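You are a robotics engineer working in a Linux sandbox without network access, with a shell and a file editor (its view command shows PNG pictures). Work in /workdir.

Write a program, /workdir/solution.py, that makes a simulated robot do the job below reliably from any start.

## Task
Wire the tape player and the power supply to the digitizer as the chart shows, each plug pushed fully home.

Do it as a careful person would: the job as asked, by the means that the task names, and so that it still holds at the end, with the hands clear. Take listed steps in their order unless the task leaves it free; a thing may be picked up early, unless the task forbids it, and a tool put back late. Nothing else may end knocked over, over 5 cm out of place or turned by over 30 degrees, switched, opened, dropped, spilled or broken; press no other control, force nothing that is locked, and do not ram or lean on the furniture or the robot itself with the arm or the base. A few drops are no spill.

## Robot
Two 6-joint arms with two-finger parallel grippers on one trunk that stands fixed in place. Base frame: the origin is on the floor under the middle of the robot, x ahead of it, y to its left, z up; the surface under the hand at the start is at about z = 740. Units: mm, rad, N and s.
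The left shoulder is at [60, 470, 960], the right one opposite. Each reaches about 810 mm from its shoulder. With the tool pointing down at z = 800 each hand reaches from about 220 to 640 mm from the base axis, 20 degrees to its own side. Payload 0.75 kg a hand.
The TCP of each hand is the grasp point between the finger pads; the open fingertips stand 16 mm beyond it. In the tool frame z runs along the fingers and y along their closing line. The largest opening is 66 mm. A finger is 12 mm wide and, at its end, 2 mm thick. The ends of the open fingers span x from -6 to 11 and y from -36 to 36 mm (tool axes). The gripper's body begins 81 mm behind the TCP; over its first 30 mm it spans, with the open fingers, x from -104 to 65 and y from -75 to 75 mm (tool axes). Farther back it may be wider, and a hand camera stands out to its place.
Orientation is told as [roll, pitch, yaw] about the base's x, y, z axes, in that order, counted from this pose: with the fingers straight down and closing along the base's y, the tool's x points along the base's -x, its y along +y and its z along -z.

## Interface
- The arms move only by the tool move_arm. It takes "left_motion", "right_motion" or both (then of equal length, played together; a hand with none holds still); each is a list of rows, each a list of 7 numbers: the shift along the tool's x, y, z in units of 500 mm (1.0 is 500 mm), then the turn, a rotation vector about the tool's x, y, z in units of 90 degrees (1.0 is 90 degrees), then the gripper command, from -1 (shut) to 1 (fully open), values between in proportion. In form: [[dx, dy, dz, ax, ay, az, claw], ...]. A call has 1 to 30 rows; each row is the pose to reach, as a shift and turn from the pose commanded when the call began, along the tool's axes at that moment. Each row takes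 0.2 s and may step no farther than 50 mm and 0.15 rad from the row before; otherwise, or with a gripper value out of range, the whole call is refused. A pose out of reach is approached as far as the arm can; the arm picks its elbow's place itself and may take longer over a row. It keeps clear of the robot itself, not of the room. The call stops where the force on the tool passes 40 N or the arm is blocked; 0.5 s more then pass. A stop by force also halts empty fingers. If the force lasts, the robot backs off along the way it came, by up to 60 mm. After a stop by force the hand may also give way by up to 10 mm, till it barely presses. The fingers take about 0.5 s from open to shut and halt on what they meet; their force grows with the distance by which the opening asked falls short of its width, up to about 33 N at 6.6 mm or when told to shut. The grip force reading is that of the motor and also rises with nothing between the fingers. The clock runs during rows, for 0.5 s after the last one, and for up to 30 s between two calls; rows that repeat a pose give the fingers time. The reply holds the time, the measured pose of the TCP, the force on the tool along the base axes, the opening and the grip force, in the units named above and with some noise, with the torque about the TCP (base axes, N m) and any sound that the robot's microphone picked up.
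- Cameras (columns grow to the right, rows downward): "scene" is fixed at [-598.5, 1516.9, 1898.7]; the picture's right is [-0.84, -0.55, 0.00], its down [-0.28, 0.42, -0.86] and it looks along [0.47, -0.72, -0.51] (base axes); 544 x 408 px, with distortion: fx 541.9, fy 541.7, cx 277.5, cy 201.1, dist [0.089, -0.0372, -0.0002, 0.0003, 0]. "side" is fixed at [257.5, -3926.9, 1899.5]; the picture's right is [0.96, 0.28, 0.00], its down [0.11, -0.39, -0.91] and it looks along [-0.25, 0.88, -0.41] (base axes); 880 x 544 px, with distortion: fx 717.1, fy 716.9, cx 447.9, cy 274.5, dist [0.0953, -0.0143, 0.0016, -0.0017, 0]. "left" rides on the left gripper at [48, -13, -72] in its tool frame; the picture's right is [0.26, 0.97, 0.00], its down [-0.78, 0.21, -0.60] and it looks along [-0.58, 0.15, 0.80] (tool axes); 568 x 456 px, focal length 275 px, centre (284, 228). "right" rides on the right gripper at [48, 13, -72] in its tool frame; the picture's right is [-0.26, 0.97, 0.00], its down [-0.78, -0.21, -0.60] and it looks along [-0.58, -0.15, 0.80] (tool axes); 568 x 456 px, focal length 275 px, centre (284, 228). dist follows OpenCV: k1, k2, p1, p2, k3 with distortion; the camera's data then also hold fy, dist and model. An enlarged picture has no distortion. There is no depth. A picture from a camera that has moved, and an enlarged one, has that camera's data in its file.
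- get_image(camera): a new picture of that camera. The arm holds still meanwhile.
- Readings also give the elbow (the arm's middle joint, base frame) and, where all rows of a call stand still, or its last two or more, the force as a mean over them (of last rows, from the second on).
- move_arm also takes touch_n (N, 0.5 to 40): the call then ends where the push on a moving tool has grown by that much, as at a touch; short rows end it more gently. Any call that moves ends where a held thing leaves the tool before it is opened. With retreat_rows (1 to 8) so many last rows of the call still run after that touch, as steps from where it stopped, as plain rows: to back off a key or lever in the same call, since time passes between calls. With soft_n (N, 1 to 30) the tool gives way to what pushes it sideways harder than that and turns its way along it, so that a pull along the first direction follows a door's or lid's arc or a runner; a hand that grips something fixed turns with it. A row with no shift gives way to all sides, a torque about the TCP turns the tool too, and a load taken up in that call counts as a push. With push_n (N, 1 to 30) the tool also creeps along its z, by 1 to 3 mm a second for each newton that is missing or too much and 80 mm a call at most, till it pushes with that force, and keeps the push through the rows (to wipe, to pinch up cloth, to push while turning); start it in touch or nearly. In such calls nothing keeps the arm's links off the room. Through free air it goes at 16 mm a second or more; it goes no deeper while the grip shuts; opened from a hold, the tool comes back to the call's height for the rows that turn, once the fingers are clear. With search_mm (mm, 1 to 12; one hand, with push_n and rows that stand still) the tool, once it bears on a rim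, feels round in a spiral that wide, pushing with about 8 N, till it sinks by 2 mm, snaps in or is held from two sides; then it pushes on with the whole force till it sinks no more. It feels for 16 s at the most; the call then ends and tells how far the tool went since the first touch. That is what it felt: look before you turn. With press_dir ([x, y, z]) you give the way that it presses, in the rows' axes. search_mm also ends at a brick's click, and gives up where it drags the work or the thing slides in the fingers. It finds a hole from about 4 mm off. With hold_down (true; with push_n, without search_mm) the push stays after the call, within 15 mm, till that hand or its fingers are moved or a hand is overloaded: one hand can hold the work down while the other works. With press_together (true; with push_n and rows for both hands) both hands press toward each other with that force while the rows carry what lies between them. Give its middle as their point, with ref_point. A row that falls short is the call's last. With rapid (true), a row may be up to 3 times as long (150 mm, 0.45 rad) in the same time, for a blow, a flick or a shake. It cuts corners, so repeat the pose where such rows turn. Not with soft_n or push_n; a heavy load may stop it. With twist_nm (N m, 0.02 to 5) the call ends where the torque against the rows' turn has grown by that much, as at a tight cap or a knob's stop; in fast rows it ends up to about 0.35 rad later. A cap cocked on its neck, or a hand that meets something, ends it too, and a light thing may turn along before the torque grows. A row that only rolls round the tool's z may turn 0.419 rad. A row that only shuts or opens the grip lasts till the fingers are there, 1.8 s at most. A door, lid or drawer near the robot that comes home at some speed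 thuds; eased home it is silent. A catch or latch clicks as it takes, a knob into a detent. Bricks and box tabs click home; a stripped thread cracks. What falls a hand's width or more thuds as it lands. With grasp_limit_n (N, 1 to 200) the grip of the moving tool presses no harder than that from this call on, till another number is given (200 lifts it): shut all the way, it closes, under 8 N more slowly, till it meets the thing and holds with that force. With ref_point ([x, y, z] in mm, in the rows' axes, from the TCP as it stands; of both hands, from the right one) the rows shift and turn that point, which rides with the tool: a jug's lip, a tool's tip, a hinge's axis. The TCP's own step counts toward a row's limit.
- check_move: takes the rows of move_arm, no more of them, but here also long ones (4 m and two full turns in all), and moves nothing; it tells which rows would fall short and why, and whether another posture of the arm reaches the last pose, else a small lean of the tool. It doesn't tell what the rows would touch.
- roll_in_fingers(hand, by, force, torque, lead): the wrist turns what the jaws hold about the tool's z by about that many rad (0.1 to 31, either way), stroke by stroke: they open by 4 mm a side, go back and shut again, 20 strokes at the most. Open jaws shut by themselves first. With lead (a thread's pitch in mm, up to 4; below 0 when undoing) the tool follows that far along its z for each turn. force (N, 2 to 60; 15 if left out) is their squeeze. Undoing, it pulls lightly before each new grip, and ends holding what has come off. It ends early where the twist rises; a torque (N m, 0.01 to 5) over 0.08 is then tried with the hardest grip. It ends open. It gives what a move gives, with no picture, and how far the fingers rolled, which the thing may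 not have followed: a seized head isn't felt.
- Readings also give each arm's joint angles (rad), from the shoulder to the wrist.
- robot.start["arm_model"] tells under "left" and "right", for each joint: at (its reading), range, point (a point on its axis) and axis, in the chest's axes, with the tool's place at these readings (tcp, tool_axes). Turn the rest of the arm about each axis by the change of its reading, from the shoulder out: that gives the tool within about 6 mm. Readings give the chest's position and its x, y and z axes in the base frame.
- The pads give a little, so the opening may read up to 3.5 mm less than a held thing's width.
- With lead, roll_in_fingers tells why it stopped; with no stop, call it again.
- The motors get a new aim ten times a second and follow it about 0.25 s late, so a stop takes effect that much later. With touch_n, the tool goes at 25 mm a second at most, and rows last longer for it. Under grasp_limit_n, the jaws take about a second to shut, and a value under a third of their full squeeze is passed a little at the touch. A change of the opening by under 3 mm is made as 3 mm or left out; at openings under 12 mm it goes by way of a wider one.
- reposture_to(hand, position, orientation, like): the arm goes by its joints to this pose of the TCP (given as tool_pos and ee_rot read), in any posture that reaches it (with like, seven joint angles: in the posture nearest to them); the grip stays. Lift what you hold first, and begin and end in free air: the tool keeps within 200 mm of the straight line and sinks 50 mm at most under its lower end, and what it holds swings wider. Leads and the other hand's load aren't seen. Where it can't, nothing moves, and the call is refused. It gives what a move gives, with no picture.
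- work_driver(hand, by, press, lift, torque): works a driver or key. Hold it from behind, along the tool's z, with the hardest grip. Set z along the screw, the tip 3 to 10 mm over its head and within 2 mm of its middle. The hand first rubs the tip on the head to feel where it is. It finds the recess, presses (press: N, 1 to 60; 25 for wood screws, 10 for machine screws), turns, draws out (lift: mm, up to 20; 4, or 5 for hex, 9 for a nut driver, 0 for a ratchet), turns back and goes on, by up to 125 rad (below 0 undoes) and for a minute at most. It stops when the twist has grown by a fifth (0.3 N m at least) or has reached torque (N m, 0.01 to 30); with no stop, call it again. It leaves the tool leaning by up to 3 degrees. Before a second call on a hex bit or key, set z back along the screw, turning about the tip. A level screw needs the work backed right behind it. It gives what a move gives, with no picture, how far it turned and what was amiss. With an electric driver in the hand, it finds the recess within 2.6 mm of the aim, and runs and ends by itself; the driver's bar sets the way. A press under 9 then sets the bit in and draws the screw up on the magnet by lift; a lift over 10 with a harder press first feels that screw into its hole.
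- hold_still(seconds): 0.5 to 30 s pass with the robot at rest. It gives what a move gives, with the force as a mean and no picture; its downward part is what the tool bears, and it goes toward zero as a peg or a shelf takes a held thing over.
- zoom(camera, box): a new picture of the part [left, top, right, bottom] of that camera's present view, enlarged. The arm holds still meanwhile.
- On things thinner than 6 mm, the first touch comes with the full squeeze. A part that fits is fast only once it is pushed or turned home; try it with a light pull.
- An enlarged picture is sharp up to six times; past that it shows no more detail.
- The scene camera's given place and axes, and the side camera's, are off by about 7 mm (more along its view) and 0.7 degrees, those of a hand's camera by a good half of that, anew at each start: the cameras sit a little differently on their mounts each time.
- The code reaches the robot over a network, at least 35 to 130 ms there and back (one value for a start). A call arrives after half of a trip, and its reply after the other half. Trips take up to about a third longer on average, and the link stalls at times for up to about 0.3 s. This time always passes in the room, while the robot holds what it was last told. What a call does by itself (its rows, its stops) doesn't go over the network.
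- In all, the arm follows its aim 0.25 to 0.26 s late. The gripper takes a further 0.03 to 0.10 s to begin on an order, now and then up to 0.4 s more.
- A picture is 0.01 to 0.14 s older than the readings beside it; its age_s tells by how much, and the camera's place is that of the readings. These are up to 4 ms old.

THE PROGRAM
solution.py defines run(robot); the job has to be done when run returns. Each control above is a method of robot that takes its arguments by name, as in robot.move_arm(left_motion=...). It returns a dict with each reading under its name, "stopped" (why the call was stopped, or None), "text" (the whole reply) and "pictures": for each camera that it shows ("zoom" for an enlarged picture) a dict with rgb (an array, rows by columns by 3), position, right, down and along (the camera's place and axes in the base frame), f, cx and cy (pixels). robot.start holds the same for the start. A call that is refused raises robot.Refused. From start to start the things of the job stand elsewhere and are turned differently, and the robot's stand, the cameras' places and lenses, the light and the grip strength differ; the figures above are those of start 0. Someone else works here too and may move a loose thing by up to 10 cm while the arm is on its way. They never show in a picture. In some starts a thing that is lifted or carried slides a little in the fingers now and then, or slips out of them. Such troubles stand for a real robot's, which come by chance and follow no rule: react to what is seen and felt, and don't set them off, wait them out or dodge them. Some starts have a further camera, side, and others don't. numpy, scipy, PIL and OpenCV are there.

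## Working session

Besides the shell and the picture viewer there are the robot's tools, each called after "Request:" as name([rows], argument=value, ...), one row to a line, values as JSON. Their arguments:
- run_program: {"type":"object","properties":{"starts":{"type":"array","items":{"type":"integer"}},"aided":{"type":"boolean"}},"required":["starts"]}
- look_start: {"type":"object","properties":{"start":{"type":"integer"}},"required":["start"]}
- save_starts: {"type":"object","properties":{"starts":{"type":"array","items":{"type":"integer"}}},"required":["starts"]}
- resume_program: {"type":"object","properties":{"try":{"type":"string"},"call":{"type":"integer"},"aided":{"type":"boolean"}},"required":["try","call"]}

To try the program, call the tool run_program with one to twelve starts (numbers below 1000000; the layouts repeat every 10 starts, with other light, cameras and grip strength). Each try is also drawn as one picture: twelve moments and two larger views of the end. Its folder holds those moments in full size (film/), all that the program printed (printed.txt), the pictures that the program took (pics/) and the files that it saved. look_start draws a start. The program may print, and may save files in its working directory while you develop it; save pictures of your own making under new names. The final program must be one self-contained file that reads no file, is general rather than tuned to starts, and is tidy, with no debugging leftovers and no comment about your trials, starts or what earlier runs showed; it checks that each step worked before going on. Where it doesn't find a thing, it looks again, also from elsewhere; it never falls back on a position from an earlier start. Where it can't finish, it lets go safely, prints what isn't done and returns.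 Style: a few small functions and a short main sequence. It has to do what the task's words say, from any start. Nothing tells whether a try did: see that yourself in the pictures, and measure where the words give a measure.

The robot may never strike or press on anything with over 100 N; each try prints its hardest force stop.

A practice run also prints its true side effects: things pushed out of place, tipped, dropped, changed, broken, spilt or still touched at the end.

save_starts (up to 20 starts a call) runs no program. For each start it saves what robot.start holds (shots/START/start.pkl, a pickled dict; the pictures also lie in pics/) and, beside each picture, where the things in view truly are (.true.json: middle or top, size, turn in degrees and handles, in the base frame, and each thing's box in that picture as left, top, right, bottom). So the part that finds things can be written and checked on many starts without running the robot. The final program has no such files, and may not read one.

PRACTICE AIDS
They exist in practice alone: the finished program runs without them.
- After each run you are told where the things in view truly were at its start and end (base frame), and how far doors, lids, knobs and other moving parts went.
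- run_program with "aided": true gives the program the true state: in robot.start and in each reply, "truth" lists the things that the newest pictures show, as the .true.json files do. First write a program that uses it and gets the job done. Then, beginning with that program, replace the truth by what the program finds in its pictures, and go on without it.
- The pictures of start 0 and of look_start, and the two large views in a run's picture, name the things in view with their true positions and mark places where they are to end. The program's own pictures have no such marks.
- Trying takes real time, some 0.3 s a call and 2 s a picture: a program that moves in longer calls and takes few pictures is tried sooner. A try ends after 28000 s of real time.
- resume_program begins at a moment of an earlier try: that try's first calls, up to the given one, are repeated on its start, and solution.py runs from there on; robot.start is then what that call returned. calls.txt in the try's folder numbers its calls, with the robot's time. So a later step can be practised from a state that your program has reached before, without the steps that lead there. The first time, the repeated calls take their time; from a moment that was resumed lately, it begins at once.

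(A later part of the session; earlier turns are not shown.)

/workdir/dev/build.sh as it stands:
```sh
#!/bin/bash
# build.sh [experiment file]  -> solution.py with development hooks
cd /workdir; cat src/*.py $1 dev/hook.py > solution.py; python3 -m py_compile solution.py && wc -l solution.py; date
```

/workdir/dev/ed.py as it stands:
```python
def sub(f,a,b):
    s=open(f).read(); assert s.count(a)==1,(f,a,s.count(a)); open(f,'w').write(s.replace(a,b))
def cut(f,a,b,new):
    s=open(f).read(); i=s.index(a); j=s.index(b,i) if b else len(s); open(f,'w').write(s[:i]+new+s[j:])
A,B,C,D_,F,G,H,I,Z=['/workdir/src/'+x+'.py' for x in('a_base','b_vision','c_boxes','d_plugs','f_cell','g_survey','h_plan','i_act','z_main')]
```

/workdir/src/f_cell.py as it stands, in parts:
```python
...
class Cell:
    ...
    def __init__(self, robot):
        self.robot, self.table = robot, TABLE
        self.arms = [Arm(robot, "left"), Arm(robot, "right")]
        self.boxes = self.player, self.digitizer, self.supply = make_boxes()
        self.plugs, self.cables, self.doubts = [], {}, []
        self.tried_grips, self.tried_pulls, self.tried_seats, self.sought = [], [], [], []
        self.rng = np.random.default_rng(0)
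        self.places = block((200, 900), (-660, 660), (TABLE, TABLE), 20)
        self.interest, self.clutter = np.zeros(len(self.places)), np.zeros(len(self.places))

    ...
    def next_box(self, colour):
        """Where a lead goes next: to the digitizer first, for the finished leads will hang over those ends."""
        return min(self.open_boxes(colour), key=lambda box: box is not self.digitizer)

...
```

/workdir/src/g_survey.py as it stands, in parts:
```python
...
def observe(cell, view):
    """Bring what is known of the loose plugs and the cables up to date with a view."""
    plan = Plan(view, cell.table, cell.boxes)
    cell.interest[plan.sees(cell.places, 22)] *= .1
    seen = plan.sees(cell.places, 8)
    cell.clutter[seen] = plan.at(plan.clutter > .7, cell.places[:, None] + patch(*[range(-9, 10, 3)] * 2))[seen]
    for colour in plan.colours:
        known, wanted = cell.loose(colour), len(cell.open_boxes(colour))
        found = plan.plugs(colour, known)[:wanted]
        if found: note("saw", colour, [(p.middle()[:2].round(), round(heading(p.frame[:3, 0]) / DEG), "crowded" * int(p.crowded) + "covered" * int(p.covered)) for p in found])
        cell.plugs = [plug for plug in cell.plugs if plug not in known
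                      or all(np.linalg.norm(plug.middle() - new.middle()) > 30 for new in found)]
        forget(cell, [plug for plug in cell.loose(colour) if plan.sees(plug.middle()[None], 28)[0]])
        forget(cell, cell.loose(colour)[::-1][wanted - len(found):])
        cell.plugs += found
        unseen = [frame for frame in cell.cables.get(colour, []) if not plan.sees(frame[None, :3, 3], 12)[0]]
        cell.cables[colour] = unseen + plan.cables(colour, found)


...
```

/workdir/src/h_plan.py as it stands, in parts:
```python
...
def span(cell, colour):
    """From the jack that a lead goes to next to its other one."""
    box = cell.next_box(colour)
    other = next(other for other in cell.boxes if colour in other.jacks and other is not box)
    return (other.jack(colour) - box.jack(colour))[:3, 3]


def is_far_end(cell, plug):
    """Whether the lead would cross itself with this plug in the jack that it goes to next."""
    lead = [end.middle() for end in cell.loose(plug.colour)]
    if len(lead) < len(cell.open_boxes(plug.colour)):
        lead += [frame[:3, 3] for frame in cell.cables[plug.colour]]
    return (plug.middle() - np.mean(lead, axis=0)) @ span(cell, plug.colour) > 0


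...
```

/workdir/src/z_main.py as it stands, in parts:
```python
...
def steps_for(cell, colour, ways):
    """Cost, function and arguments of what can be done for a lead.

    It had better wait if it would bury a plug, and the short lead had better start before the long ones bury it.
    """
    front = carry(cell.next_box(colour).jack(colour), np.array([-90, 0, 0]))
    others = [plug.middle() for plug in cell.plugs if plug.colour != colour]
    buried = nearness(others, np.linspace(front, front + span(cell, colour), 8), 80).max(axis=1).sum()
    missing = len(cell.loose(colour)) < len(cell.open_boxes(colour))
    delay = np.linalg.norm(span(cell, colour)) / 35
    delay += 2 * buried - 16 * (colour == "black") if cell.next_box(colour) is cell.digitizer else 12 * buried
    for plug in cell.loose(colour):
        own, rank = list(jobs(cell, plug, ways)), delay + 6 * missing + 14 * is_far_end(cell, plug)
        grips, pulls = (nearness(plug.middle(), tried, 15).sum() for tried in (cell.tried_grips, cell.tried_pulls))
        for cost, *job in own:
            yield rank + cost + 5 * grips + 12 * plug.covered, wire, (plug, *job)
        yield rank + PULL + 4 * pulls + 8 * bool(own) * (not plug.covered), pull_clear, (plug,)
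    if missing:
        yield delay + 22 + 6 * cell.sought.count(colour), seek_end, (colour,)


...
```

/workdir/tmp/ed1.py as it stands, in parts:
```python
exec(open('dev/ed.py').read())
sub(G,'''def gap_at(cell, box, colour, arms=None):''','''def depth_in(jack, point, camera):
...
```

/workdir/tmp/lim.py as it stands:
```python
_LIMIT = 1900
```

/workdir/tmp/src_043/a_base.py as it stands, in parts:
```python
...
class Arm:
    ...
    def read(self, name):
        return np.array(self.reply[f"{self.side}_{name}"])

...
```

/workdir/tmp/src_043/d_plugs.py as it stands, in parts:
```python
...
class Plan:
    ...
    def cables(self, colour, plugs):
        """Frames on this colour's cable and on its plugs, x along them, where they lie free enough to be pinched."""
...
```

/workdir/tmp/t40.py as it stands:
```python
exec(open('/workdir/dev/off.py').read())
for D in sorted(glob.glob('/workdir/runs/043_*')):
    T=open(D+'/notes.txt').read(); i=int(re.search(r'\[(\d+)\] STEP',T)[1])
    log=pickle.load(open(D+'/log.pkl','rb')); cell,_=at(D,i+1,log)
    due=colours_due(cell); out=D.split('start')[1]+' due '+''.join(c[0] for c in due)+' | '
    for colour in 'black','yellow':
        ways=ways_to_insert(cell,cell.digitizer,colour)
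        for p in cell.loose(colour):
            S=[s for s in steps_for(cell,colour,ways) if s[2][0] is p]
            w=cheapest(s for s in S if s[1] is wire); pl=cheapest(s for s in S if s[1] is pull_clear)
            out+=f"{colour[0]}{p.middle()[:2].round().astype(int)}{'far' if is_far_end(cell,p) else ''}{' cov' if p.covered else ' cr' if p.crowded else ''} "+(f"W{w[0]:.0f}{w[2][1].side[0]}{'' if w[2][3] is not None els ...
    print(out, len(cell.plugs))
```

```bash
cd /workdir && cat > tmp/ed2.py <<'EOF'
exec(open('dev/ed.py').read())
sub(F,"self.plugs, self.cables, self.doubts = [], {}, []","self.plugs, self.cables, self.doubts = [], collections.defaultdict(list), []")
sub(G,"cell.cables.get(colour, [])","cell.cables[colour]")
sub(Z,'''    delay = np.linalg.norm(span(cell, colour)) / 35
    delay += 2 * buried - 16 * (colour == "black") if cell.next_box(colour) is cell.digitizer else 12 * buried
''','''    first = cell.next_box(colour) is cell.digitizer
    delay, haste = np.linalg.norm(span(cell, colour)) / 35 + buried * (2 if first else 12), 16 * (first and colour == "black")
''')
sub(Z,"delay + 6 * missing + 14 * is_far_end(cell, plug)","delay + 6 * missing + (14 if is_far_end(cell, plug) else -haste)")
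sub(Z,"yield delay + 22 + 6 * cell.sought.count(colour), seek_end","yield delay - haste + 22 + 6 * cell.sought.count(colour), seek_end")
EOF
python3 tmp/ed2.py; dev/build.sh tmp/lim.py; python3 tmp/t40.py 2>&1 | tail -30
```

```text
1997 solution.py
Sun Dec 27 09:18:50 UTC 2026
108 due ywrb | b[ 263 -320]far W27r P38; b[512 -28] cov W5r P-0; y[ 328 -322] W8r P24; y[573  23]far W24r P38;  8
50 due ywrb | b[422  57] W-7r P9; b[ 447 -327]far W23r P39; y[383 -68] W8l P24; y[437 353]far W23l P38;  8
51 due ywrb | b[ 330 -279]far W22r P39; b[433  68] W-8r P9; y[457 219]far W25l P38; y[ 361 -174] W8r P24;  8
53 due ywrb | b[462 189] W-8l P6; b[ 289 -152]far W20r P36; y[363  87] cov W20l P14; y[724 273]far W22l P36;  8
54 due ywrb | b[ 244 -176]far W23r P38; b[576  14] P-0; y[358 -35] cr W11l P23; y[662 256]far W23l P37;  8
56 due ywrb | b[455 141] W-3r P8; b[ 424 -240]far W21r P38; y[ 411 -121] cr W9r P24; y[410 296]far W22l P38;  8
59 due ywrb | b[ 391 -309]far W22r P38; b[457  71] W-7r P8; y[439 391]far W23l P38; y[389 -29] W8l P24;  8
62 due ywrb | b[ 242 -277] W1r P15; y[530 107]far W21l P36; y[ 247 -211] W7r P22;  7
63 due ywrb | b[462 189] W-8l P6; b[ 289 -152]far W20r P36; y[363  87] cov W20l P14; y[724 273]far W22l P36;  8
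64 due ywrb | b[ 244 -176]far W23r P38; b[577  14] W-5r P8; y[358 -34] cr W11l P23; y[660 256]far W23l P37;  8
65 due ywrb | b[ 269 -123] W-2r P12; y[720 235]far W25l P36; y[365   2] cr W11l P22;  7
67 due ywrb | b[425  73] cr W-7r P8; b[ 372 -307]far W21r P38; y[495  15] W10l P24; y[451 437]far W23l P38;  8
```

Request:
run_program(starts=[60,61,72,73,74,75,66,77,118,69,128,79], aided=true)

```text
start 60: the program ran to its end; ended at 862 s after 623 calls; force stops 0; side effects: none; picture: runs/045_start60/film.png
truly, at the start (base frame, mm): yellow lead middle [413.0, 141.0, 743.0]; yellow plug middle [440.0, 353.0, 746.0], turned -7.0 degrees; yellow plug middle [384.0, -71.0, 746.0], turned 172.0 degrees; white lead middle [366.0, 146.0, 743.0]; white plug middle [393.0, 388.0, 746.0], turned -7.0 degrees; white plug middle [328.0, -94.0, 747.0], turned 173.0 degrees; red lead middle [339.0, 120.0, 743.0]; red plug middle [309.0, 402.0, 746.0], turned 11.0 degrees; red plug middle [369.0, -163.0, 746.0], turned 12.0 degrees; black lead middle [435.0, -137.0, 743.0]; black plug middle [423.0, 55.0, 746.0], turned -179.0 degrees; black plug middle [447.0, -328.0, 746.0], turned 174.0 degrees; digitizer middle [559.0, -67.0, 777.0], turned -88.0 degrees; power supply middle [576.0, -305.0, 777.0], turned -106.0 degrees; tape player middle [619.0, 282.0, 785.0], turned -83.0 degrees
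truly, at the end (base frame, mm): yellow lead middle [380.0, 68.0, 765.0]; yellow plug middle [497.0, 146.0, 785.0], turned -83.0 degrees; yellow plug middle [484.0, 7.0, 785.0], turned -91.0 degrees; white lead middle [372.0, 83.0, 760.0]; white plug middle [492.0, 191.0, 785.0], turned -83.0 degrees; white plug middle [485.0, -38.0, 785.0], turned -92.0 degrees; red lead middle [358.0, 67.0, 758.0]; red plug middle [486.0, 236.0, 785.0], turned -78.0 degrees; red plug middle [485.0, -83.0, 785.0], turned -91.0 degrees; black lead middle [394.0, -201.0, 764.0]; black plug middle [484.0, -148.0, 785.0], turned 86.0 degrees; black plug middle [498.0, -280.0, 785.0], turned -104.0 degrees
All plugs are home.

start 61: the program ran to its end; ended at 1070 s after 767 calls; force stops 0; side effects: none; picture: runs/045_start61/film.png
truly, at the start (base frame, mm): yellow lead middle [436.0, 22.0, 743.0]; yellow plug middle [456.0, 222.0, 746.0], turned 14.0 degrees; yellow plug middle [362.0, -175.0, 746.0], turned 163.0 degrees; white lead middle [403.0, 86.0, 743.0]; white plug middle [366.0, 324.0, 746.0], turned -174.0 degrees; white plug middle [436.0, -151.0, 746.0], turned -3.0 degrees; red lead middle [322.0, -81.0, 743.0]; red plug middle [381.0, 197.0, 747.0], turned -152.0 degrees; red plug middle [264.0, -359.0, 746.0], turned -8.0 degrees; black lead middle [352.0, -91.0, 743.0]; black plug middle [434.0, 68.0, 747.0], turned -57.0 degrees; black plug middle [331.0, -278.0, 746.0], turned 174.0 degrees; digitizer middle [563.0, -119.0, 777.0], turned -94.0 degrees; power supply middle [514.0, -343.0, 777.0], turned -118.0 degrees; wiring chart middle [793.0, -204.0, 882.0], turned -89.0 degrees
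truly, at the end (base frame, mm): yellow lead middle [394.0, 16.0, 762.0]; yellow plug middle [474.0, 101.0, 785.0], turned 88.0 degrees; yellow plug middle [512.0, -40.0, 785.0], turned 86.0 degrees; white lead middle [376.0, 40.0, 760.0]; white plug middle [476.0, 146.0, 785.0], turned 86.0 degrees; white plug middle [508.0, -85.0, 785.0], turned 86.0 degrees; red lead middle [364.0, 23.0, 758.0]; red plug middle [476.0, 191.0, 785.0], turned 85.0 degrees; red plug middle [505.0, -130.0, 785.0], turned -103.0 degrees; black lead middle [378.0, -210.0, 765.0]; black plug middle [497.0, -194.0, 785.0], turned -93.0 degrees; black plug middle [440.0, -304.0, 785.0], turned -115.0 degrees; power supply middle [515.0, -343.0, 777.0], turned -118.0 degrees
All plugs are home.

start 72: the program ran to its end; ended at 1562 s after 946 calls; force stops 4, the hardest at 40 N; side effects: none; picture: runs/045_start72/film.png
truly, at the start (base frame, mm): yellow lead middle [388.0, -55.0, 743.0]; yellow plug middle [534.0, 101.0, 746.0], turned -49.0 degrees; yellow plug middle [245.0, -215.0, 746.0], turned 137.0 degrees; white lead middle [418.0, 74.0, 743.0]; white plug middle [621.0, 209.0, 747.0], turned -63.0 degrees; white plug middle [215.0, -60.0, 746.0], turned 124.0 degrees; red lead middle [486.0, 96.0, 743.0]; red plug middle [667.0, 316.0, 746.0], turned -36.0 degrees; red plug middle [306.0, -123.0, 746.0], turned -33.0 degrees; black lead middle [370.0, -141.0, 743.0]; black plug middle [534.0, -58.0, 746.0], turned -79.0 degrees; black plug middle [241.0, -280.0, 746.0], turned 143.0 degrees; digitizer middle [477.0, -202.0, 777.0], turned -130.0 degrees; power supply middle [351.0, -370.0, 777.0], turned -132.0 degrees
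truly, at the end (base frame, mm): yellow lead middle [424.0, -60.0, 772.0]; yellow plug middle [578.0, -16.0, 785.0], turned -129.0 degrees; yellow plug middle [451.0, -132.0, 785.0], turned -121.0 degrees; white lead middle [425.0, -28.0, 761.0]; white plug middle [607.0, 19.0, 785.0], turned -128.0 degrees; white plug middle [427.0, -171.0, 785.0], turned -122.0 degrees; red lead middle [427.0, -5.0, 762.0]; red plug middle [635.0, 54.0, 785.0], turned -130.0 degrees; red plug middle [403.0, -209.0, 785.0], turned -123.0 degrees; black lead middle [319.0, -208.0, 776.0]; black plug middle [290.0, -316.0, 785.0], turned -133.0 degrees; black plug middle [367.0, -262.0, 785.0], turned -126.0 degrees; power supply middle [352.0, -372.0, 777.0], turned -132.0 degrees; wiring chart middle [544.0, -487.0, 882.0], turned -135.0 degrees; digitizer middle [481.0, -239.0, 777.0], turned -122.0 degrees
All plugs are home.

start 73: the program ran to its end; ended at 1129 s after 681 calls; force stops 4, the hardest at 40 N; side effects: none; picture: runs/045_start73/film.png
truly, at the start (base frame, mm): yellow lead middle [551.0, 146.0, 746.0]; yellow plug middle [716.0, 274.0, 746.0], turned -48.0 degrees; yellow plug middle [353.0, 88.0, 748.0], turned 105.0 degrees; white lead middle [413.0, 109.0, 743.0]; white plug middle [624.0, 232.0, 747.0], turned -71.0 degrees; white plug middle [205.0, -19.0, 746.0], turned 123.0 degrees; red lead middle [469.0, 135.0, 744.0]; red plug middle [688.0, 313.0, 746.0], turned 131.0 degrees; red plug middle [274.0, -64.0, 746.0], turned -31.0 degrees; black lead middle [361.0, 22.0, 744.0]; black plug middle [452.0, 189.0, 746.0], turned 143.0 degrees; black plug middle [281.0, -151.0, 746.0], turned -27.0 degrees; digitizer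 middle [496.0, -163.0, 777.0], turned -130.0 degrees; power supply middle [326.0, -291.0, 777.0], turned -143.0 degrees; wiring chart middle [531.0, -434.0, 882.0], turned -140.0 degrees
truly, at the end (base frame, mm): yellow lead middle [476.0, 61.0, 767.0]; yellow plug middle [611.0, 11.0, 785.0], turned -129.0 degrees; yellow plug middle [487.0, -54.0, 785.0], turned -130.0 degrees; white lead middle [463.0, 61.0, 763.0]; white plug middle [638.0, 47.0, 785.0], turned -126.0 degrees; white plug middle [457.0, -88.0, 785.0], turned -134.0 degrees; red lead middle [456.0, 63.0, 756.0]; red plug middle [664.0, 83.0, 785.0], turned -129.0 degrees; red plug middle [428.0, -122.0, 785.0], turned 52.0 degrees; black lead middle [314.0, -112.0, 772.0]; black plug middle [383.0, -169.0, 785.0], turned -131.0 degrees; black plug middle [277.0, -225.0, 785.0], turned -142.0 degrees; power supply middle [328.0, -293.0, 777.0], turned -144.0 degrees; wiring chart middle [531.0, -434.0, 882.0], turned -140.0 degrees
All plugs are home.

start 74: the program ran to its end; ended at 1317 s after 844 calls; force stops 0; side effects: none; picture: runs/045_start74/film.png
truly, at the start (base frame, mm): yellow lead middle [523.0, 97.0, 743.0]; yellow plug middle [660.0, 259.0, 746.0], turned -37.0 degrees; yellow plug middle [356.0, -36.0, 746.0], turned 122.0 degrees; white lead middle [384.0, 144.0, 743.0]; white plug middle [549.0, 323.0, 746.0], turned -42.0 degrees; white plug middle [218.0, -35.0, 746.0], turned 137.0 degrees; red lead middle [469.0, 89.0, 743.0]; red plug middle [633.0, 320.0, 746.0], turned -31.0 degrees; red plug middle [292.0, -133.0, 746.0], turned -34.0 degrees; black lead middle [412.0, -81.0, 743.0]; black plug middle [577.0, 16.0, 746.0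], turned 117.0 degrees; black plug middle [245.0, -176.0, 746.0], turned 103.0 degrees; digitizer middle [459.0, -216.0, 777.0], turned -131.0 degrees; power supply middle [286.0, -384.0, 777.0], turned -149.0 degrees
truly, at the end (base frame, mm): yellow lead middle [431.0, 1.0, 763.0]; yellow plug middle [570.0, -33.0, 785.0], turned -134.0 degrees; yellow plug middle [449.0, -118.0, 785.0], turned -125.0 degrees; white lead middle [432.0, 8.0, 761.0]; white plug middle [602.0, -1.0, 785.0], turned -133.0 degrees; white plug middle [421.0, -153.0, 785.0], turned -132.0 degrees; red lead middle [418.0, 8.0, 759.0]; red plug middle [631.0, 33.0, 785.0], turned -134.0 degrees; red plug middle [391.0, -187.0, 785.0], turned -132.0 degrees; black lead middle [236.0, -193.0, 770.0]; black plug middle [346.0, -235.0, 785.0], turned -131.0 degrees; black plug middle [244.0, -311.0, 786.0], turned -165.0 degrees; power supply middle [287.0, -384.0, 777.0], turned -149.0 degrees; wiring chart middle [508.0, -461.0, 882.0], turned -141.0 degrees; digitizer middle [463.0, -230.0, 777.0], turned -131.0 degrees
All plugs are home.

start 75: the program ran to its end; ended at 1827 s after 1119 calls; force stops 2, the hardest at 40 N; side effects: none; picture: runs/045_start75/film.png
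truly, at the start (base frame, mm): yellow lead middle [547.0, 111.0, 743.0]; yellow plug middle [720.0, 237.0, 746.0], turned -50.0 degrees; yellow plug middle [363.0, 1.0, 746.0], turned 117.0 degrees; white lead middle [470.0, 170.0, 743.0]; white plug middle [638.0, 347.0, 746.0], turned -30.0 degrees; white plug middle [302.0, -7.0, 746.0], turned 134.0 degrees; red lead middle [446.0, 97.0, 743.0]; red plug middle [649.0, 295.0, 746.0], turned -42.0 degrees; red plug middle [242.0, -101.0, 746.0], turned -42.0 degrees; black lead middle [431.0, -19.0, 743.0]; black plug middle [595.0, 81.0, 746.0], turned -56.0 degrees; black plug middle [270.0, -123.0, 746.0], turned 127.0 degrees; digitizer middle [502.0, -199.0, 777.0], turned -138.0 degrees; power supply middle [382.0, -387.0, 777.0], turned -151.0 degrees
truly, at the end (base frame, mm): yellow lead middle [440.0, -15.0, 770.0]; yellow plug middle [559.0, 47.0, 785.0], turned -134.0 degrees; yellow plug middle [507.0, -97.0, 785.0], turned -138.0 degrees; white lead middle [436.0, 13.0, 758.0]; white plug middle [591.0, 79.0, 785.0], turned -134.0 degrees; white plug middle [475.0, -128.0, 785.0], turned 145.0 degrees; red lead middle [434.0, 55.0, 760.0]; red plug middle [622.0, 111.0, 785.0], turned -135.0 degrees; red plug middle [443.0, -159.0, 785.0], turned -136.0 degrees; black lead middle [359.0, -170.0, 773.0]; black plug middle [396.0, -203.0, 785.0], turned -138.0 degrees; black plug middle [343.0, -314.0, 785.0], turned -151.0 degrees; power supply middle [383.0, -388.0, 777.0], turned -151.0 degrees
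All plugs are home.

start 66: the program ran to its end; ended at 960 s after 663 calls; force stops 0; side effects: none; picture: runs/045_start66/film.png
truly, at the start (base frame, mm): yellow lead middle [419.0, 92.0, 744.0]; yellow plug middle [415.0, 302.0, 746.0], turned 11.0 degrees; yellow plug middle [419.0, -120.0, 746.0], turned -175.0 degrees; white lead middle [367.0, 211.0, 744.0]; white plug middle [434.0, 445.0, 746.0], turned 167.0 degrees; white plug middle [314.0, -27.0, 746.0], turned -13.0 degrees; red lead middle [423.0, 122.0, 743.0]; red plug middle [350.0, 396.0, 746.0], turned -173.0 degrees; red plug middle [486.0, -153.0, 746.0], turned 0.0 degrees; black lead middle [439.0, -47.0, 743.0]; black plug middle [460.0, 144.0, 746.0], turned 179.0 degrees; black plug middle [433.0, -237.0, 746.0], turned -172.0 degrees; power supply middle [554.0, -305.0, 777.0], turned -115.0 degrees; tape player middle [624.0, 257.0, 785.0], turned -88.0 degrees; digitizer middle [605.0, -76.0, 777.0], turned -82.0 degrees
truly, at the end (base frame, mm): yellow lead middle [399.0, 46.0, 763.0]; yellow plug middle [491.0, 132.0, 785.0], turned -88.0 degrees; yellow plug middle [521.0, -10.0, 785.0], turned -85.0 degrees; white lead middle [392.0, 61.0, 760.0]; white plug middle [490.0, 177.0, 785.0], turned 88.0 degrees; white plug middle [526.0, -54.0, 785.0], turned 98.0 degrees; red lead middle [390.0, 62.0, 757.0]; red plug middle [488.0, 222.0, 785.0], turned 91.0 degrees; red plug middle [530.0, -99.0, 785.0], turned 97.0 degrees; black lead middle [416.0, -184.0, 768.0]; black plug middle [534.0, -164.0, 785.0], turned -86.0 degrees; black plug middle [477.0, -273.0, 785.0], turned -111.0 degrees; power supply middle [554.0, -307.0, 777.0], turned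 -114.0 degrees
All plugs are home.

start 77: the program ran to its end; ended at 868 s after 622 calls; force stops 1, the hardest at 40 N; side effects: none; picture: runs/045_start77/film.png
truly, at the start (base frame, mm): yellow lead middle [478.0, 220.0, 743.0]; yellow plug middle [459.0, 433.0, 746.0], turned 5.0 degrees; yellow plug middle [495.0, 6.0, 746.0], turned -176.0 degrees; white lead middle [307.0, -21.0, 743.0]; white plug middle [316.0, 223.0, 746.0], turned -2.0 degrees; white plug middle [296.0, -265.0, 746.0], turned 177.0 degrees; red lead middle [423.0, 87.0, 743.0]; red plug middle [429.0, 369.0, 746.0], turned 176.0 degrees; red plug middle [475.0, -185.0, 746.0], turned 25.0 degrees; black lead middle [399.0, -123.0, 743.0]; black plug middle [427.0, 67.0, 746.0], turned 172.0 degrees; black plug middle [371.0, -312.0, 746.0], turned -1.0 degrees; power supply middle [582.0, -289.0, 777.0], turned -91.0 degrees; digitizer middle [600.0, -69.0, 777.0], turned -88.0 degrees; tape player middle [659.0, 260.0, 785.0], turned -93.0 degrees
truly, at the end (base frame, mm): yellow lead middle [407.0, 70.0, 763.0]; yellow plug middle [516.0, 147.0, 785.0], turned -91.0 degrees; yellow plug middle [516.0, 3.0, 785.0], turned 93.0 degrees; white lead middle [401.0, 79.0, 762.0]; white plug middle [519.0, 192.0, 785.0], turned 81.0 degrees; white plug middle [517.0, -42.0, 785.0], turned -95.0 degrees; red lead middle [400.0, 71.0, 757.0]; red plug middle [521.0, 236.0, 785.0], turned -87.0 degrees; red plug middle [519.0, -87.0, 785.0], turned -107.0 degrees; black lead middle [418.0, -202.0, 764.0]; black plug middle [520.0, -152.0, 785.0], turned 81.0 degrees; black plug middle [499.0, -291.0, 785.0], turned -86.0 degrees
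All plugs are home.

start 118: the program ran to its end; ended at 1031 s after 687 calls; force stops 0; side effects: none; picture: runs/045_start118/film.png
truly, at the start (base frame, mm): yellow lead middle [447.0, -150.0, 743.0]; yellow plug middle [570.0, 25.0, 746.0], turned -35.0 degrees; yellow plug middle [323.0, -325.0, 746.0], turned 144.0 degrees; white lead middle [449.0, 35.0, 744.0]; white plug middle [588.0, 235.0, 746.0], turned -36.0 degrees; white plug middle [300.0, -156.0, 746.0], turned 136.0 degrees; red lead middle [409.0, -26.0, 743.0]; red plug middle [588.0, 179.0, 746.0], turned 157.0 degrees; red plug middle [205.0, -219.0, 746.0], turned -40.0 degrees; black lead middle [384.0, -175.0, 743.0]; black plug middle [508.0, -29.0, 746.0], turned 137.0 degrees; black plug middle [260.0, -321.0, 746.0], turned 129.0 degrees; digitizer middle [492.0, -325.0, 777.0], turned -141.0 degrees; power supply middle [349.0, -464.0, 777.0], turned -134.0 degrees; wiring chart middle [573.0, -569.0, 882.0], turned -134.0 degrees
truly, at the end (base frame, mm): yellow lead middle [458.0, -153.0, 770.0]; yellow plug middle [590.0, -97.0, 785.0], turned -136.0 degrees; yellow plug middle [501.0, -217.0, 785.0], turned 42.0 degrees; white lead middle [475.0, -65.0, 762.0]; white plug middle [624.0, -67.0, 785.0], turned 43.0 degrees; white plug middle [467.0, -246.0, 785.0], turned -141.0 degrees; red lead middle [491.0, -67.0, 759.0]; red plug middle [658.0, -38.0, 785.0], turned 42.0 degrees; red plug middle [432.0, -274.0, 785.0], turned -142.0 degrees; black lead middle [324.0, -277.0, 773.0]; black plug middle [380.0, -312.0, 785.0], turned 30.0 degrees; black plug middle [288.0, -405.0, 785.0], turned -133.0 degrees; power supply middle [349.0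, -464.0, 777.0], turned -134.0 degrees; digitizer middle [495.0, -328.0, 777.0], turned -141.0 degrees; wiring chart middle [573.0, -569.0, 882.0], turned -134.0 degrees
All plugs are home.

start 69: the program ran to its end; ended at 797 s after 566 calls; force stops 0; side effects: none; picture: runs/045_start69/film.png
truly, at the start (base frame, mm): yellow lead middle [418.0, 174.0, 743.0]; yellow plug middle [445.0, 386.0, 746.0], turned -5.0 degrees; yellow plug middle [389.0, -37.0, 746.0], turned 172.0 degrees; white lead middle [408.0, 19.0, 744.0]; white plug middle [361.0, 249.0, 746.0], turned 33.0 degrees; white plug middle [384.0, -222.0, 746.0], turned 175.0 degrees; red lead middle [320.0, 38.0, 743.0]; red plug middle [346.0, 321.0, 746.0], turned -2.0 degrees; red plug middle [293.0, -245.0, 746.0], turned -1.0 degrees; black lead middle [424.0, -126.0, 743.0]; black plug middle [459.0, 63.0, 746.0], turned 166.0 degrees; black plug middle [388.0, -314.0, 746.0], turned 161.0 degrees; tape player middle [632.0, 264.0, 785.0], turned -91.0 degrees; digitizer middle [595.0, -70.0, 777.0], turned -90.0 degrees; power supply middle [544.0, -271.0, 777.0], turned -89.0 degrees
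truly, at the end (base frame, mm): yellow lead middle [400.0, 85.0, 764.0]; yellow plug middle [494.0, 145.0, 785.0], turned -90.0 degrees; yellow plug middle [521.0, 6.0, 785.0], turned -93.0 degrees; white lead middle [392.0, 63.0, 765.0]; white plug middle [494.0, 190.0, 785.0], turned -96.0 degrees; white plug middle [520.0, -39.0, 785.0], turned -86.0 degrees; red lead middle [380.0, 69.0, 758.0]; red plug middle [494.0, 235.0, 785.0], turned 77.0 degrees; red plug middle [519.0, -84.0, 785.0], turned 111.0 degrees; black lead middle [397.0, -188.0, 764.0]; black plug middle [515.0, -149.0, 785.0], turned 80.0 degrees; black plug middle [461.0, -273.0, 785.0], turned -86.0 degrees
All plugs are home.

start 128: the program ran to its end; ended at 950 s after 620 calls; force stops 0; side effects: none; picture: runs/045_start128/film.png
truly, at the start (base frame, mm): yellow lead middle [447.0, -150.0, 743.0]; yellow plug middle [570.0, 25.0, 746.0], turned -35.0 degrees; yellow plug middle [323.0, -325.0, 746.0], turned 144.0 degrees; white lead middle [449.0, 35.0, 744.0]; white plug middle [588.0, 235.0, 746.0], turned -36.0 degrees; white plug middle [300.0, -156.0, 746.0], turned 136.0 degrees; red lead middle [409.0, -26.0, 743.0]; red plug middle [588.0, 179.0, 746.0], turned 157.0 degrees; red plug middle [205.0, -219.0, 746.0], turned -40.0 degrees; black lead middle [384.0, -175.0, 743.0]; black plug middle [508.0, -29.0, 746.0], turned 137.0 degrees; black plug middle [260.0, -321.0, 746.0], turned 129.0 degrees; digitizer middle [492.0, -325.0, 777.0], turned -141.0 degrees; power supply middle [349.0, -464.0, 777.0], turned -134.0 degrees
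truly, at the end (base frame, mm): yellow lead middle [473.0, -164.0, 770.0]; yellow plug middle [590.0, -97.0, 785.0], turned 43.0 degrees; yellow plug middle [530.0, -245.0, 785.0], turned 36.0 degrees; white lead middle [484.0, -80.0, 762.0]; white plug middle [624.0, -67.0, 785.0], turned 40.0 degrees; white plug middle [492.0, -269.0, 785.0], turned -148.0 degrees; red lead middle [496.0, -64.0, 761.0]; red plug middle [658.0, -37.0, 785.0], turned 42.0 degrees; red plug middle [454.0, -293.0, 785.0], turned -150.0 degrees; black lead middle [338.0, -282.0, 774.0]; black plug middle [399.0, -325.0, 785.0], turned -140.0 degrees; black plug middle [289.0, -405.0, 785.0], turned -134.0 degrees; power supply middle [349.0, -464.0, 777.0], turned -134.0 degrees; digitizer middle [511.0, -354.0, 777.0], turned -148.0 degrees; wiring chart middle [573.0, -569.0, 882.0], turned -134.0 degrees
All plugs are home.

start 79: the program ran to its end; ended at 788 s after 544 calls; force stops 0; side effects: none; picture: runs/045_start79/film.png
truly, at the start (base frame, mm): yellow lead middle [418.0, 174.0, 743.0]; yellow plug middle [445.0, 386.0, 746.0], turned -5.0 degrees; yellow plug middle [389.0, -37.0, 746.0], turned 172.0 degrees; white lead middle [408.0, 19.0, 744.0]; white plug middle [361.0, 249.0, 746.0], turned 33.0 degrees; white plug middle [384.0, -222.0, 746.0], turned 175.0 degrees; red lead middle [320.0, 38.0, 743.0]; red plug middle [346.0, 321.0, 746.0], turned -2.0 degrees; red plug middle [293.0, -245.0, 746.0], turned -1.0 degrees; black lead middle [424.0, -126.0, 743.0]; black plug middle [459.0, 63.0, 746.0], turned 166.0 degrees; black plug middle [388.0, -314.0, 746.0], turned 161.0 degrees; tape player middle [632.0, 264.0, 785.0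], turned -91.0 degrees; digitizer middle [595.0, -70.0, 777.0], turned -90.0 degrees; power supply middle [544.0, -271.0, 777.0], turned -89.0 degrees
truly, at the end (base frame, mm): yellow lead middle [400.0, 83.0, 764.0]; yellow plug middle [494.0, 145.0, 785.0], turned -90.0 degrees; yellow plug middle [522.0, 7.0, 785.0], turned -93.0 degrees; white lead middle [392.0, 63.0, 764.0]; white plug middle [494.0, 190.0, 785.0], turned -96.0 degrees; white plug middle [521.0, -38.0, 785.0], turned 85.0 degrees; red lead middle [380.0, 69.0, 758.0]; red plug middle [494.0, 235.0, 785.0], turned 36.0 degrees; red plug middle [520.0, -83.0, 785.0], turned -93.0 degrees; black lead middle [396.0, -189.0, 764.0]; black plug middle [515.0, -148.0, 785.0], turned 86.0 degrees; black plug middle [461.0, -273.0, 785.0], turned -96.0 degrees
All plugs are home.
```

```bash
cd /workdir && rm -rf tmp/src_045 && cp -r src tmp/src_045 && python3 dev/st2.py 045 && python3 dev/seat.py 045
```

```text
118: |98PULLb |146J bdR +F13s2 =0.0 |200J ydR +F14s1 =0.4 |259J wdR +F13s1 =0.5 |324J rdR +F13s-0 =-0.3 |379J bsR +F14s0 =-0.4 |422J r_L lay |448J rtR lay !the red plug can't go into |470J rtR -F21s-0 =-0.1 |527J w_L lay |551J wtR +F14s0 =-0.1 |593J ytR +F15s-0 =-0.0 |643A wtR +F21s0 =0.1
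     gaps db 0.19 dr 0.26 dw 0.27 dy -0.3 pb 0.24 tr 0.35 tw 1.47>0.53 ty 0.54 | All plugs are home.
128: |104J bdR +F13s2 =-0.2 |158J ydR +F11s2 j15 j19 =0.8 |208J wdR +F12s9 =0.4 |277J rdR +F12s6 =0.2 |343J bsR !lie |347J bsR +F12s0 =0.1 |391J r_L lay |420J rtR +F18s-1 j15 j19 =2.2 |476J w_L lay |499J wtR +F13s-1 j15 j19 =1.4 |550J ytR !lie |552J ytR +F13s1 j15 =0.3
     gaps db 0.09 dr 0.01 dw 0.29 dy 0.65 pb -0.2 tr 0.46 tw 0.7 ty 0.54 | All plugs are home.
60: |88J bdR H +F14s0 =-0.5 |150J ydL H +F12s1 =0.3 |213J wdR +F14s8 =-0.2 |301PULLr |328J rdR H +F12s1 j15 =0.3 |393J ytL +F14s0 =0.3 |445J bsR +F12s2 =-0.3 |499J wtL +F14s1 j15 j19 =0.0 |552J rtL +F16s0 =0.0
     gaps db -0.1 dr -0.3 dw 0.1 dy 0.21 pb -0.5 tr 0.37 tw 0.33 ty 0.76 | All plugs are home.
61: |98J bdR H -F14s6 +F12s4 =0.2 |188J ydR !lie |190J wdR +F13s10 j15 =0.7 |257J rdR H +F17s0 =0.2 |331PULLy |367PULLy |402PULLy |435J ydR -F14s6 |503A ydL H +F10s1 =0.6 |549J bsR +F12s1 =-0.1 |597J ytL +F12s0 =0.4 |651J rtL +F12s0 =0.3 |694J wtL +F13s-0 j15 j19 =0.7
     gaps db 0.45 dr 0.39 dw 0.45 dy 5.45>5.45>0.14 pb -0.7 tr 0.58 tw 0.43 ty 0.87 | All plugs are home.
66: |84J bdR !lie |95PULLb |132J b_L lay |154J bdR H +F14s1 =0.1 |211J wdR +F13s0 =0.5 |272J ydR -F12s6 |335A ydL H +F11s-0 j15 j19 =0.7 |381J rdR H +F12s1 =0.5 |450J bsR +F14s0 =0.1 |492J wtL +F12s-0 j15 j19 =0.5 |555J ytL +F12s0 j15 =0.6 |602J rtL +F9s0 =0.2
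     gaps db 0.17 dr -0.0 dw 0.58 dy 5.36>5.12>0.49 pb -0.1 tr 0.36 tw 0.55 ty 0.51 | All plugs are home.
69: |77J bdR H +F12s0 =0.3 |136J ydL H +F15s0 j15 j19 =0.4 |209J wdR +F14s6 =0.4 |289J rdR H +F11s-0 j15 =0.5 |351J bsR +F10s0 j15 =0.3 |392J ytL +F14s0 =-0.0 |442J wtL +F15s2 =0.4 |493J rtL +F14s0 =0.3
     gaps db 0.45 dr 0.34 dw 0.56 dy 0.33 pb -0.1 tr 0.76 tw 0.58 ty 0.49 | All plugs are home.
72: |118J ydR +F12s5 j15 =0.7 |274PULLb !stopped in row 10 (right ha |283J wdL H -F14s1 j20* j15 !stopped in row 7 (left hand |369J rdR +F13s4 =-0.0 |532PULLb !the fingers did not get dow !stopped in row 5 (right han |545J bdR H +F14s0 =-0.1 |614J ytL -F14s-0 j20 j24* =0.3 |673J bsR +F13s2 =-0.2 |722J wtL !lie |729J wtL lay !the white plug did not go i |769J wtL -F12s0 j20* j15 !stopped in row 6 (left hand |822J rtL -F12s1 j20* =0.3 |881A ydL H +F14s0 =-1.0
     gaps db -0.1 dr 0.0 dw 0.12>0.35 dy 6.6>6.63 pb -0.3 tr 0.25 tw 0.4>0.19 ty 0.44 | All plugs are home.
73: |85J bdL H +F10s1 j15 !stopped in row 6 (left hand |148J ydL !lie |153J ydL H -F11s1 j20 j24* j15 j19 !stopped in row 7 (left hand |216J wdL H +F10s3 =0.7 |273J rdR !the fingers did not get dow |310PULLr |349J rdL H -F12s1 j20* j15 j19 !stopped in row 7 (left hand |438J bsR !lie |445J bsR !the right arm can't reach |463J bsR +F12s2 =-0.2 |513J wtL -F14s0 j20* j15 j19 !stopped in row 7 (left hand |559J ytL +F14s0 j15 =0.2 |606J rtL -F17s-0 j20 j24* =0.7
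     gaps db 0.09>-0.4 dr 0.04>0.12 dw 0.4 dy 0.38>0.49 pb -0.6 tr 0.27 tw 0.32>0.35 ty 0.47 | All plugs are home.
74: |87J bdR H +F14s0 =-1.4 |143J wdR +F12s10 =-0.1 !the yellow lead can't be dr |229PULLy |255J ydL lay !the yellow plug did not go |316J ydR -F8s7 |364A ydL H +F9s0 =-0.3 |409J rdR !lie |420PULLr |455J rdR H +F15s0 =-0.9 |521J ytL +F8s0 =0.4 |573J bsR +F14s1 =-0.5 |631J wtL -F16s0 j20* =-0.9 |685J rtL -F16s0 j20 =-0.3 |742A rtL +F5s0 =0.1 |763A wtL +F4s0 =-3.2 |781A ytR +F9s0 =0.4 |803A ydL H +F11s0 =-0.1
     gaps db -0.3 dr -0.1 dw 0.21 dy 5.46>5.83>2.7>3.04 pb -0.6 tr 2.21>1.39 tw 1.61>1.3 ty 2.52>2.43 | All plugs are home.
75: |119J ydL H +F18s1 j15 j19 !stopped in row 7 (left hand |210J wdL H -F14s1 j20* j15 j19 !stopped in row 6 (left hand |378PULLb |409J bdL H -F14s2 j20 j24 j27 |587J rdR !the fingers did not get dow |704PULLb !the fingers missed the blac |714J rdR +F13s7 =-0.6 |822J bdR -F13s7 =-0.9 |879J bsR +F14s2 =0.5 |930J ytL !lie |934J ytL -F13s0 j20* =0.1 |988J wtL -F13s1 j20* j15 =0.6 |1040J rtL !lie |1042J rtL -F10s0 j20* =0.2
     gaps db -0.2 dr -0.0 dw 0.18>0.2 dy 0.42>0.58 pb -0.0 tr 0.67 tw 0.23 ty 0.78 | All plugs are home.
77: |93J bdR H +F17s0 =-0.7 |159J ydL H +F13s0 =0.2 |239J wdR +F13s0 =-0.0 |326J rdR !lie |330J rdR H +F10s0 =-0.9 |398J bsR +F13s2 =0.6 |441J ytL +F13s0 =0.0 |494J wtL +F10s1 j15 j19 !stopped in row 7 (left hand |550J rtL +F13s-1 j15 =-0.2
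     gaps db -0.7 dr -0.2 dw 1.02 dy 0.53 pb 0.45 tr 0.42 tw 0.46>0.48 ty 0.34 | All plugs are home.
79: |73J bdR H +F14s0 =0.5 |142J ydL H +F14s0 =0.5 |216J wdR +F12s7 =0.4 |277J rdR H +F11s0 =0.2 |340J bsR +F12s2 =0.1 |384J ytL +F13s0 =0.4 |432J wtL +F13s1 =0.6 |475J rtL +F13s-0 =0.4
     gaps db 0.44 dr -0.0 dw 0.23 dy 0.3 pb 0.11 tr 0.74 tw 0.82 ty 0.41 | All plugs are home.
118 tr -0.2/ 1.8 tw  0.2/ 0.7 ty -0.1/ 0.7 dy  0.5/-0.1 dw -0.7/ 0.6 dr -0.4/ 0.4 db  0.5/-0.1 pb  0.5/ 0.0
128 tr -0.2/ 0.7 tw -0.6/ 0.8 ty -0.9/ 0.6 dy  0.4/ 0.8 dw  0.2/ 0.3 dr -0.1/-0.2 db -0.4/-0.3 pb -0.2/-0.6
60 tr  0.6/-0.0 tw  0.1/ 0.3 ty  0.7/ 0.6 dy -0.3/-0.2 dw -0.5/ 0.2 dr  0.3/-0.5 db  0.1/-0.5 pb  0.4/-0.6
61 tr  0.5/ 0.8 tw -0.3/ 0.6 ty  0.9/ 1.1 dy  0.8/ 0.7 dw  0.8/ 0.6 dr -0.1/ 0.8 db -0.1/ 0.3 pb  0.2/-0.9
66 tr  0.1/ 0.2 tw -0.3/ 0.6 ty  0.3/ 0.5 dy -0.4/ 0.7 dw -0.8/ 0.6 dr -0.0/-0.4 db  0.4/-0.2 pb -0.2/-0.5
69 tr  0.5/ 1.0 tw -0.3/ 0.8 ty -1.1/ 0.7 dy -0.7/ 1.0 dw -0.5/ 1.1 dr -0.2/ 0.6 db  0.3/ 0.4 pb  0.7/-0.4
72 tr  0.5/ 0.7 tw -0.5/ 0.7 ty -0.8/ 1.0 dy  0.1/ 6.8 dw -0.2/ 0.4 dr  0.0/-0.3 db  0.1/-0.5 pb -0.8/-0.7
73 tr -0.5/ 0.8 tw -1.4/ 0.9 ty -1.5/ 1.0 dy -0.1/ 0.6 dw  0.2/ 0.3 dr -0.2/-0.1 db  0.6/-0.5 pb  0.6/-0.7
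74 tr  2.2/ 2.3 tw -0.6/ 1.8 ty  0.2/ 2.3 dy  2.0/ 3.5 dw  0.2/ 0.2 dr  0.5/-0.5 db  0.7/-0.7 pb  0.4/-0.9
75 tr  0.9/ 1.3 tw  0.2/ 0.9 ty  0.2/ 1.5 dy  0.6/ 0.5 dw  0.6/ 0.3 dr  0.5/-0.4 db -0.9/-0.6 pb -0.2/-0.5
77 tr -0.4/ 0.2 tw -0.8/ 0.5 ty -0.1/ 0.1 dy  0.4/ 0.6 dw  1.0/ 1.1 dr  0.6/-0.5 db -0.5/-0.8 pb  1.7/ 0.2
79 tr  0.5/ 0.5 tw -0.3/ 0.9 ty -1.1/ 0.3 dy -0.7/ 0.5 dw -0.5/ 0.3 dr -0.2/-0.4 db  1.3/ 0.2 pb  0.7/ 0.0
```

```bash
cd /workdir && for s in 128 60 61 66 69 72 73 75 77; do echo "== $s"; grep -h "\] jab 1[59]\|FINISHED\|!! " runs/045_start$s/notes.txt | grep -A1 "jab" | grep -v "^--" | awk '{printf "%s %s %s %s | ", $1,$2,$3,$NF} /FINISHED/{printf "(%s)\n",$3} /!!/{print ""}'; done; echo; awk -F'[][]' '$2>670' runs/045_start74/notes.txt | cut -c1-150 | head -120
```

```text
== 128
[196] jab 15.0 0.84 | [198] jab 19.0 0.86 | [200] FINISHED 0.76 22.02 | (0.76)
[469] jab 15.0 1.77 | [471] jab 19.0 2.09 | [473] FINISHED 2.18 -0.03 | (2.18)
[543] jab 15.0 3.2 | [545] jab 19.0 2.02 | [547] FINISHED 1.39 0.4 | (1.39)
[593] jab 15.0 1.04 | [595] FINISHED 0.33 -1.0 | (0.33)
== 60
[381] jab 15.0 1.06 | [383] FINISHED 0.26 0.28 | (0.26)
[545] jab 15.0 1.44 | [547] jab 19.0 0.8 | [549] FINISHED 0.04 0.39 | (0.04)
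== 61
[247] jab 15.0 1.85 | [249] FINISHED 0.66 5.57 | (0.66)
[740] jab 15.0 0.81 | [742] jab 19.0 1.02 | [744] FINISHED 0.66 -0.15 | (0.66)
== 66
[362] jab 15.0 0.72 | [364] jab 19.0 0.94 | [366] FINISHED 0.68 1.04 | (0.68)
[548] jab 15.0 0.76 | [550] jab 19.0 0.76 | [552] FINISHED 0.54 0.4 | (0.54)
[597] jab 15.0 1.06 | [599] FINISHED 0.57 -0.12 | (0.57)
== 69
[190] jab 15.0 1.08 | [192] jab 19.0 0.9 | [194] FINISHED 0.44 0.13 | (0.44)
[336] jab 15.0 0.95 | [338] FINISHED 0.54 -0.41 | (0.54)
[387] jab 15.0 0.81 | [389] FINISHED 0.33 1.27 | (0.33)
== 72
[170] jab 15.0 0.92 | [172] FINISHED 0.68 13.64 | (0.68)
[338] jab 15.0 1.11 | [339] !! move_arm one | 
[815] jab 15.0 1.58 | [816] !! move_arm one | 
== 73
[122] jab 15.0 1.62 | [123] !! move_arm one | 
[199] jab 15.0 1.14 | [201] jab 19.0 1.26 | [202] !! move_arm one | 
[415] jab 15.0 1.49 | [417] jab 19.0 0.83 | [418] !! move_arm one | 
[550] jab 15.0 3.15 | [552] jab 19.0 1.19 | [553] !! move_arm one | 
[601] jab 15.0 1.63 | [603] FINISHED 0.22 0.26 | (0.22)
== 75
[180] jab 15.0 2.37 | [182] jab 19.0 0.88 | [183] !! move_arm one | 
[262] jab 15.0 1.37 | [264] jab 19.0 0.9 | [265] !! move_arm one | 
[1035] jab 15.0 1.32 | [1037] FINISHED 0.63 0.0 | (0.63)
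== 77
[541] jab 15.0 1.28 | [543] jab 19.0 1.42 | [544] !! move_arm one | 
[597] jab 15.0 1.09 | [599] FINISHED -0.22 -0.37 | (-0.22)

[672] tip [ 8.8 -0.1 -0.1] 58 0.97 [-0.1 -0.1 0.2 0.1]
[675] tip [ 9.7 -0.1 -0.1] 59 0.97 [ 0.1 0.1 -0.2 -0. ]
[678] push 16.0 2.0 9.95 False 
[680] tip [10.1 -0.1 -0.1] 58 0.97 [ 0. 0.1 -0.1 0. ]
[680] jab 20.0 [ 9.9 -0.4 0.4] [-0. -0.3] 2.52
[681] heard snap
[682] tip [12.9 -0.1 -0.2] 58 0.98 [-0.1 -0.1 -0.1 -0. ]
[682] FINISHED -0.94 0.0
[685] STEP wire 11.58
[685] JOB red [587.5 260.1 744.6] left 42.0 tape player
[687] saw red [(([587., 260.]), 43, '')]
[693] descended 1.53 [-0.7 -2.2 -0.1]
[699] find tape player 221 0.75 0.6 [-3.7 1.1 1. 0.3 0.1 1.5]
[699] roll 0.0
[702] tip [-15.1 2.9 -2.2] 50 1.0 [ 1.5 -1.6 -0.4 -0.6]
[707] tip [-2.5 0.4 0.5] 48 0.98 [ 0.3 0.4 -0.2 0.1]
[709] tip [3.4 0.1 0.3] 42 0.98 [ 0.5 -0.1 -0.1 0.2]
[712] tip [4.8 0.1 0.2] 42 0.98 [-0. 0.1 0.2 0.1]
[715] tip [5.5 0.1 0.2] 41 0.98 [-0.2 0.1 -0.3 0.1]
[718] tip [6.6 0. 0.3] 40 0.98 [ 0.1 -0.2 0.2 0.1]
[720] tip [7.7 0. 0.3] 44 0.98 [-0.2 0.3 -0.1 -0.3]
[724] tip [8.9 0. 0.3] 41 0.98 [ 0.2 -0.2 0. 0.1]
[728] tip [9.1 0.1 0.4] 41 0.95 [ 0.7 0.2 -0.2 -0.3]
[732] tip [10.2 0.1 0.3] 39 0.95 [-0.2 -0.2 0.1 0. ]
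[733] push 16.0 2.0 10.62 False 
[735] tip [10.6 0. 0.3] 40 0.95 [-0.2 0. -0.1 0.1]
[735] jab 20.0 [10.4 -0.1 0.7] [ 0. -0.2] 1.18
[737] tip [11.8 -0. 0.3] 40 0.95 [-0.3 0.3 0.1 0. ]
[737] FINISHED -0.3 -0.0
[742] gap tape player red 78 0.9 81 0.9 [-3.1 0.7 0.3 0. 1.5 -0.9]
[742] GAP tape player red 2.21
[742] AGAIN red tape player left
[744] gap tape player red 74 0.85 78 0.87 [-2.3 0.4 0.5 0. 0.4 -0.9]
[744] GAP tape player red 1.39
[750] descended 2.59 [ 0.5 -1.7 1.6]
[753] tip [11.5 -0.1 0.2] 45 0.98 [-0.3 0.3 -0.5 -0.3]
[756] heard snap
[756] push 5.33 2.0 12.21 True 
[758] tip [11.9 -0.1 0.2] 44 0.98 [ 0.3 -0. -0.4 -0.1]
[758] FINISHED 0.05 0.0
[763] gap tape player white 73 0.84 76 0.84 [-2.5 0.5 0.3 0. 0.2 -0.9]
[763] GAP tape player white 1.61
[763] AGAIN white tape player left
[765] gap tape player white 69 0.87 88 1.0 [-1.8 -0.1 0.5 0. 0.5 -0.3]
[765] GAP tape player white 1.3
[771] tip [13.4 -0.1 -0.2] 40 0.95 [ 0.2 -0.4 0.1 -0.3]
[774] tip [14.6 0.2 -0.2] 40 0.95 [ 0.5 0.1 -0.2 -1. ]
[774] push 4.0 2.0 14.79 True 
[776] tip [15.5 0.2 -0.3] 42 0.95 [-0.4 0.1 0. 0.1]
[776] FINISHED -3.16 -0.0
[781] gap tape player yellow 91 0.83 68 0.76 [-2.9 0.3 0.4 0. 0.9 -0.2]
[781] GAP tape player yellow 2.52
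[781] AGAIN yellow tape player right
[785] gap tape player yellow 82 0.8 78 0.89 [-2.3 0.2 -0.1 0. 0.4 0.5]
[785] GAP tape player yellow 2.43
[792] tip [11.5 -0. 0.2] 40 0.95 [ 0.2 0.1 0.6 -0.5]
[796] heard snap
[796] push 8.67 1.0 13.24 True 
[798] tip [12.8 -0.2 0.3] 40 0.98 [ 0.4 -0.1 -0. 0.3]
[798] FINISHED 0.44 0.0
[803] gap digitizer yellow 78 0.75 84 0.95 [-2.2 0.1 -0.9 -0. -1. -0. ]
[803] GAP digitizer yellow 2.7
[803] AGAIN yellow digitizer left
[807] gap digitizer yellow 134 0.87 82 0.92 [-3.5 -0.2 0.4 0. 1.5 0.3]
[807] GAP digitizer yellow 3.04
[815] tip [13.2 0.3 -0. ] 45 0.96 [-0. 0.5 0.6 0.3]
[819] steady right [0.6 1.9 6.5] [ 3.6 1.8 22.1]
[825] tip [13.5 0.3 -0.2] 45 0.96 [ 0.2 -0.3 -0.2 0.1]
[825] push 10.67 2.0 13.45 True 
[827] tip [13.2 0.2 -0.2] 45 0.96 [-0.1 -0. -0. 0.1]
[827] FINISHED -0.09 0.0
[836] gap digitizer white 86 0.74 73 0.84 [-0.2 0.3 0. -0. 0.8 -0.2]
[836] GAP digitizer white 0.21
[838] gap digitizer red 88 0.73 81 0.92 [ 0.5 0.2 -0.6 0. -1.2 -0.1]
[838] GAP digitizer red -0.12
[840] gap digitizer black 85 0.87 77 0.88 [ 0.7 0.1 -0.7 -0. -2.4 0.3]
[840] GAP digitizer black -0.32
[842] gap power supply black 79 0.78 80 0.91 [ 0.9 -0.2 -0.6 0. -2. 0.5]
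[842] GAP power supply black -0.61
```

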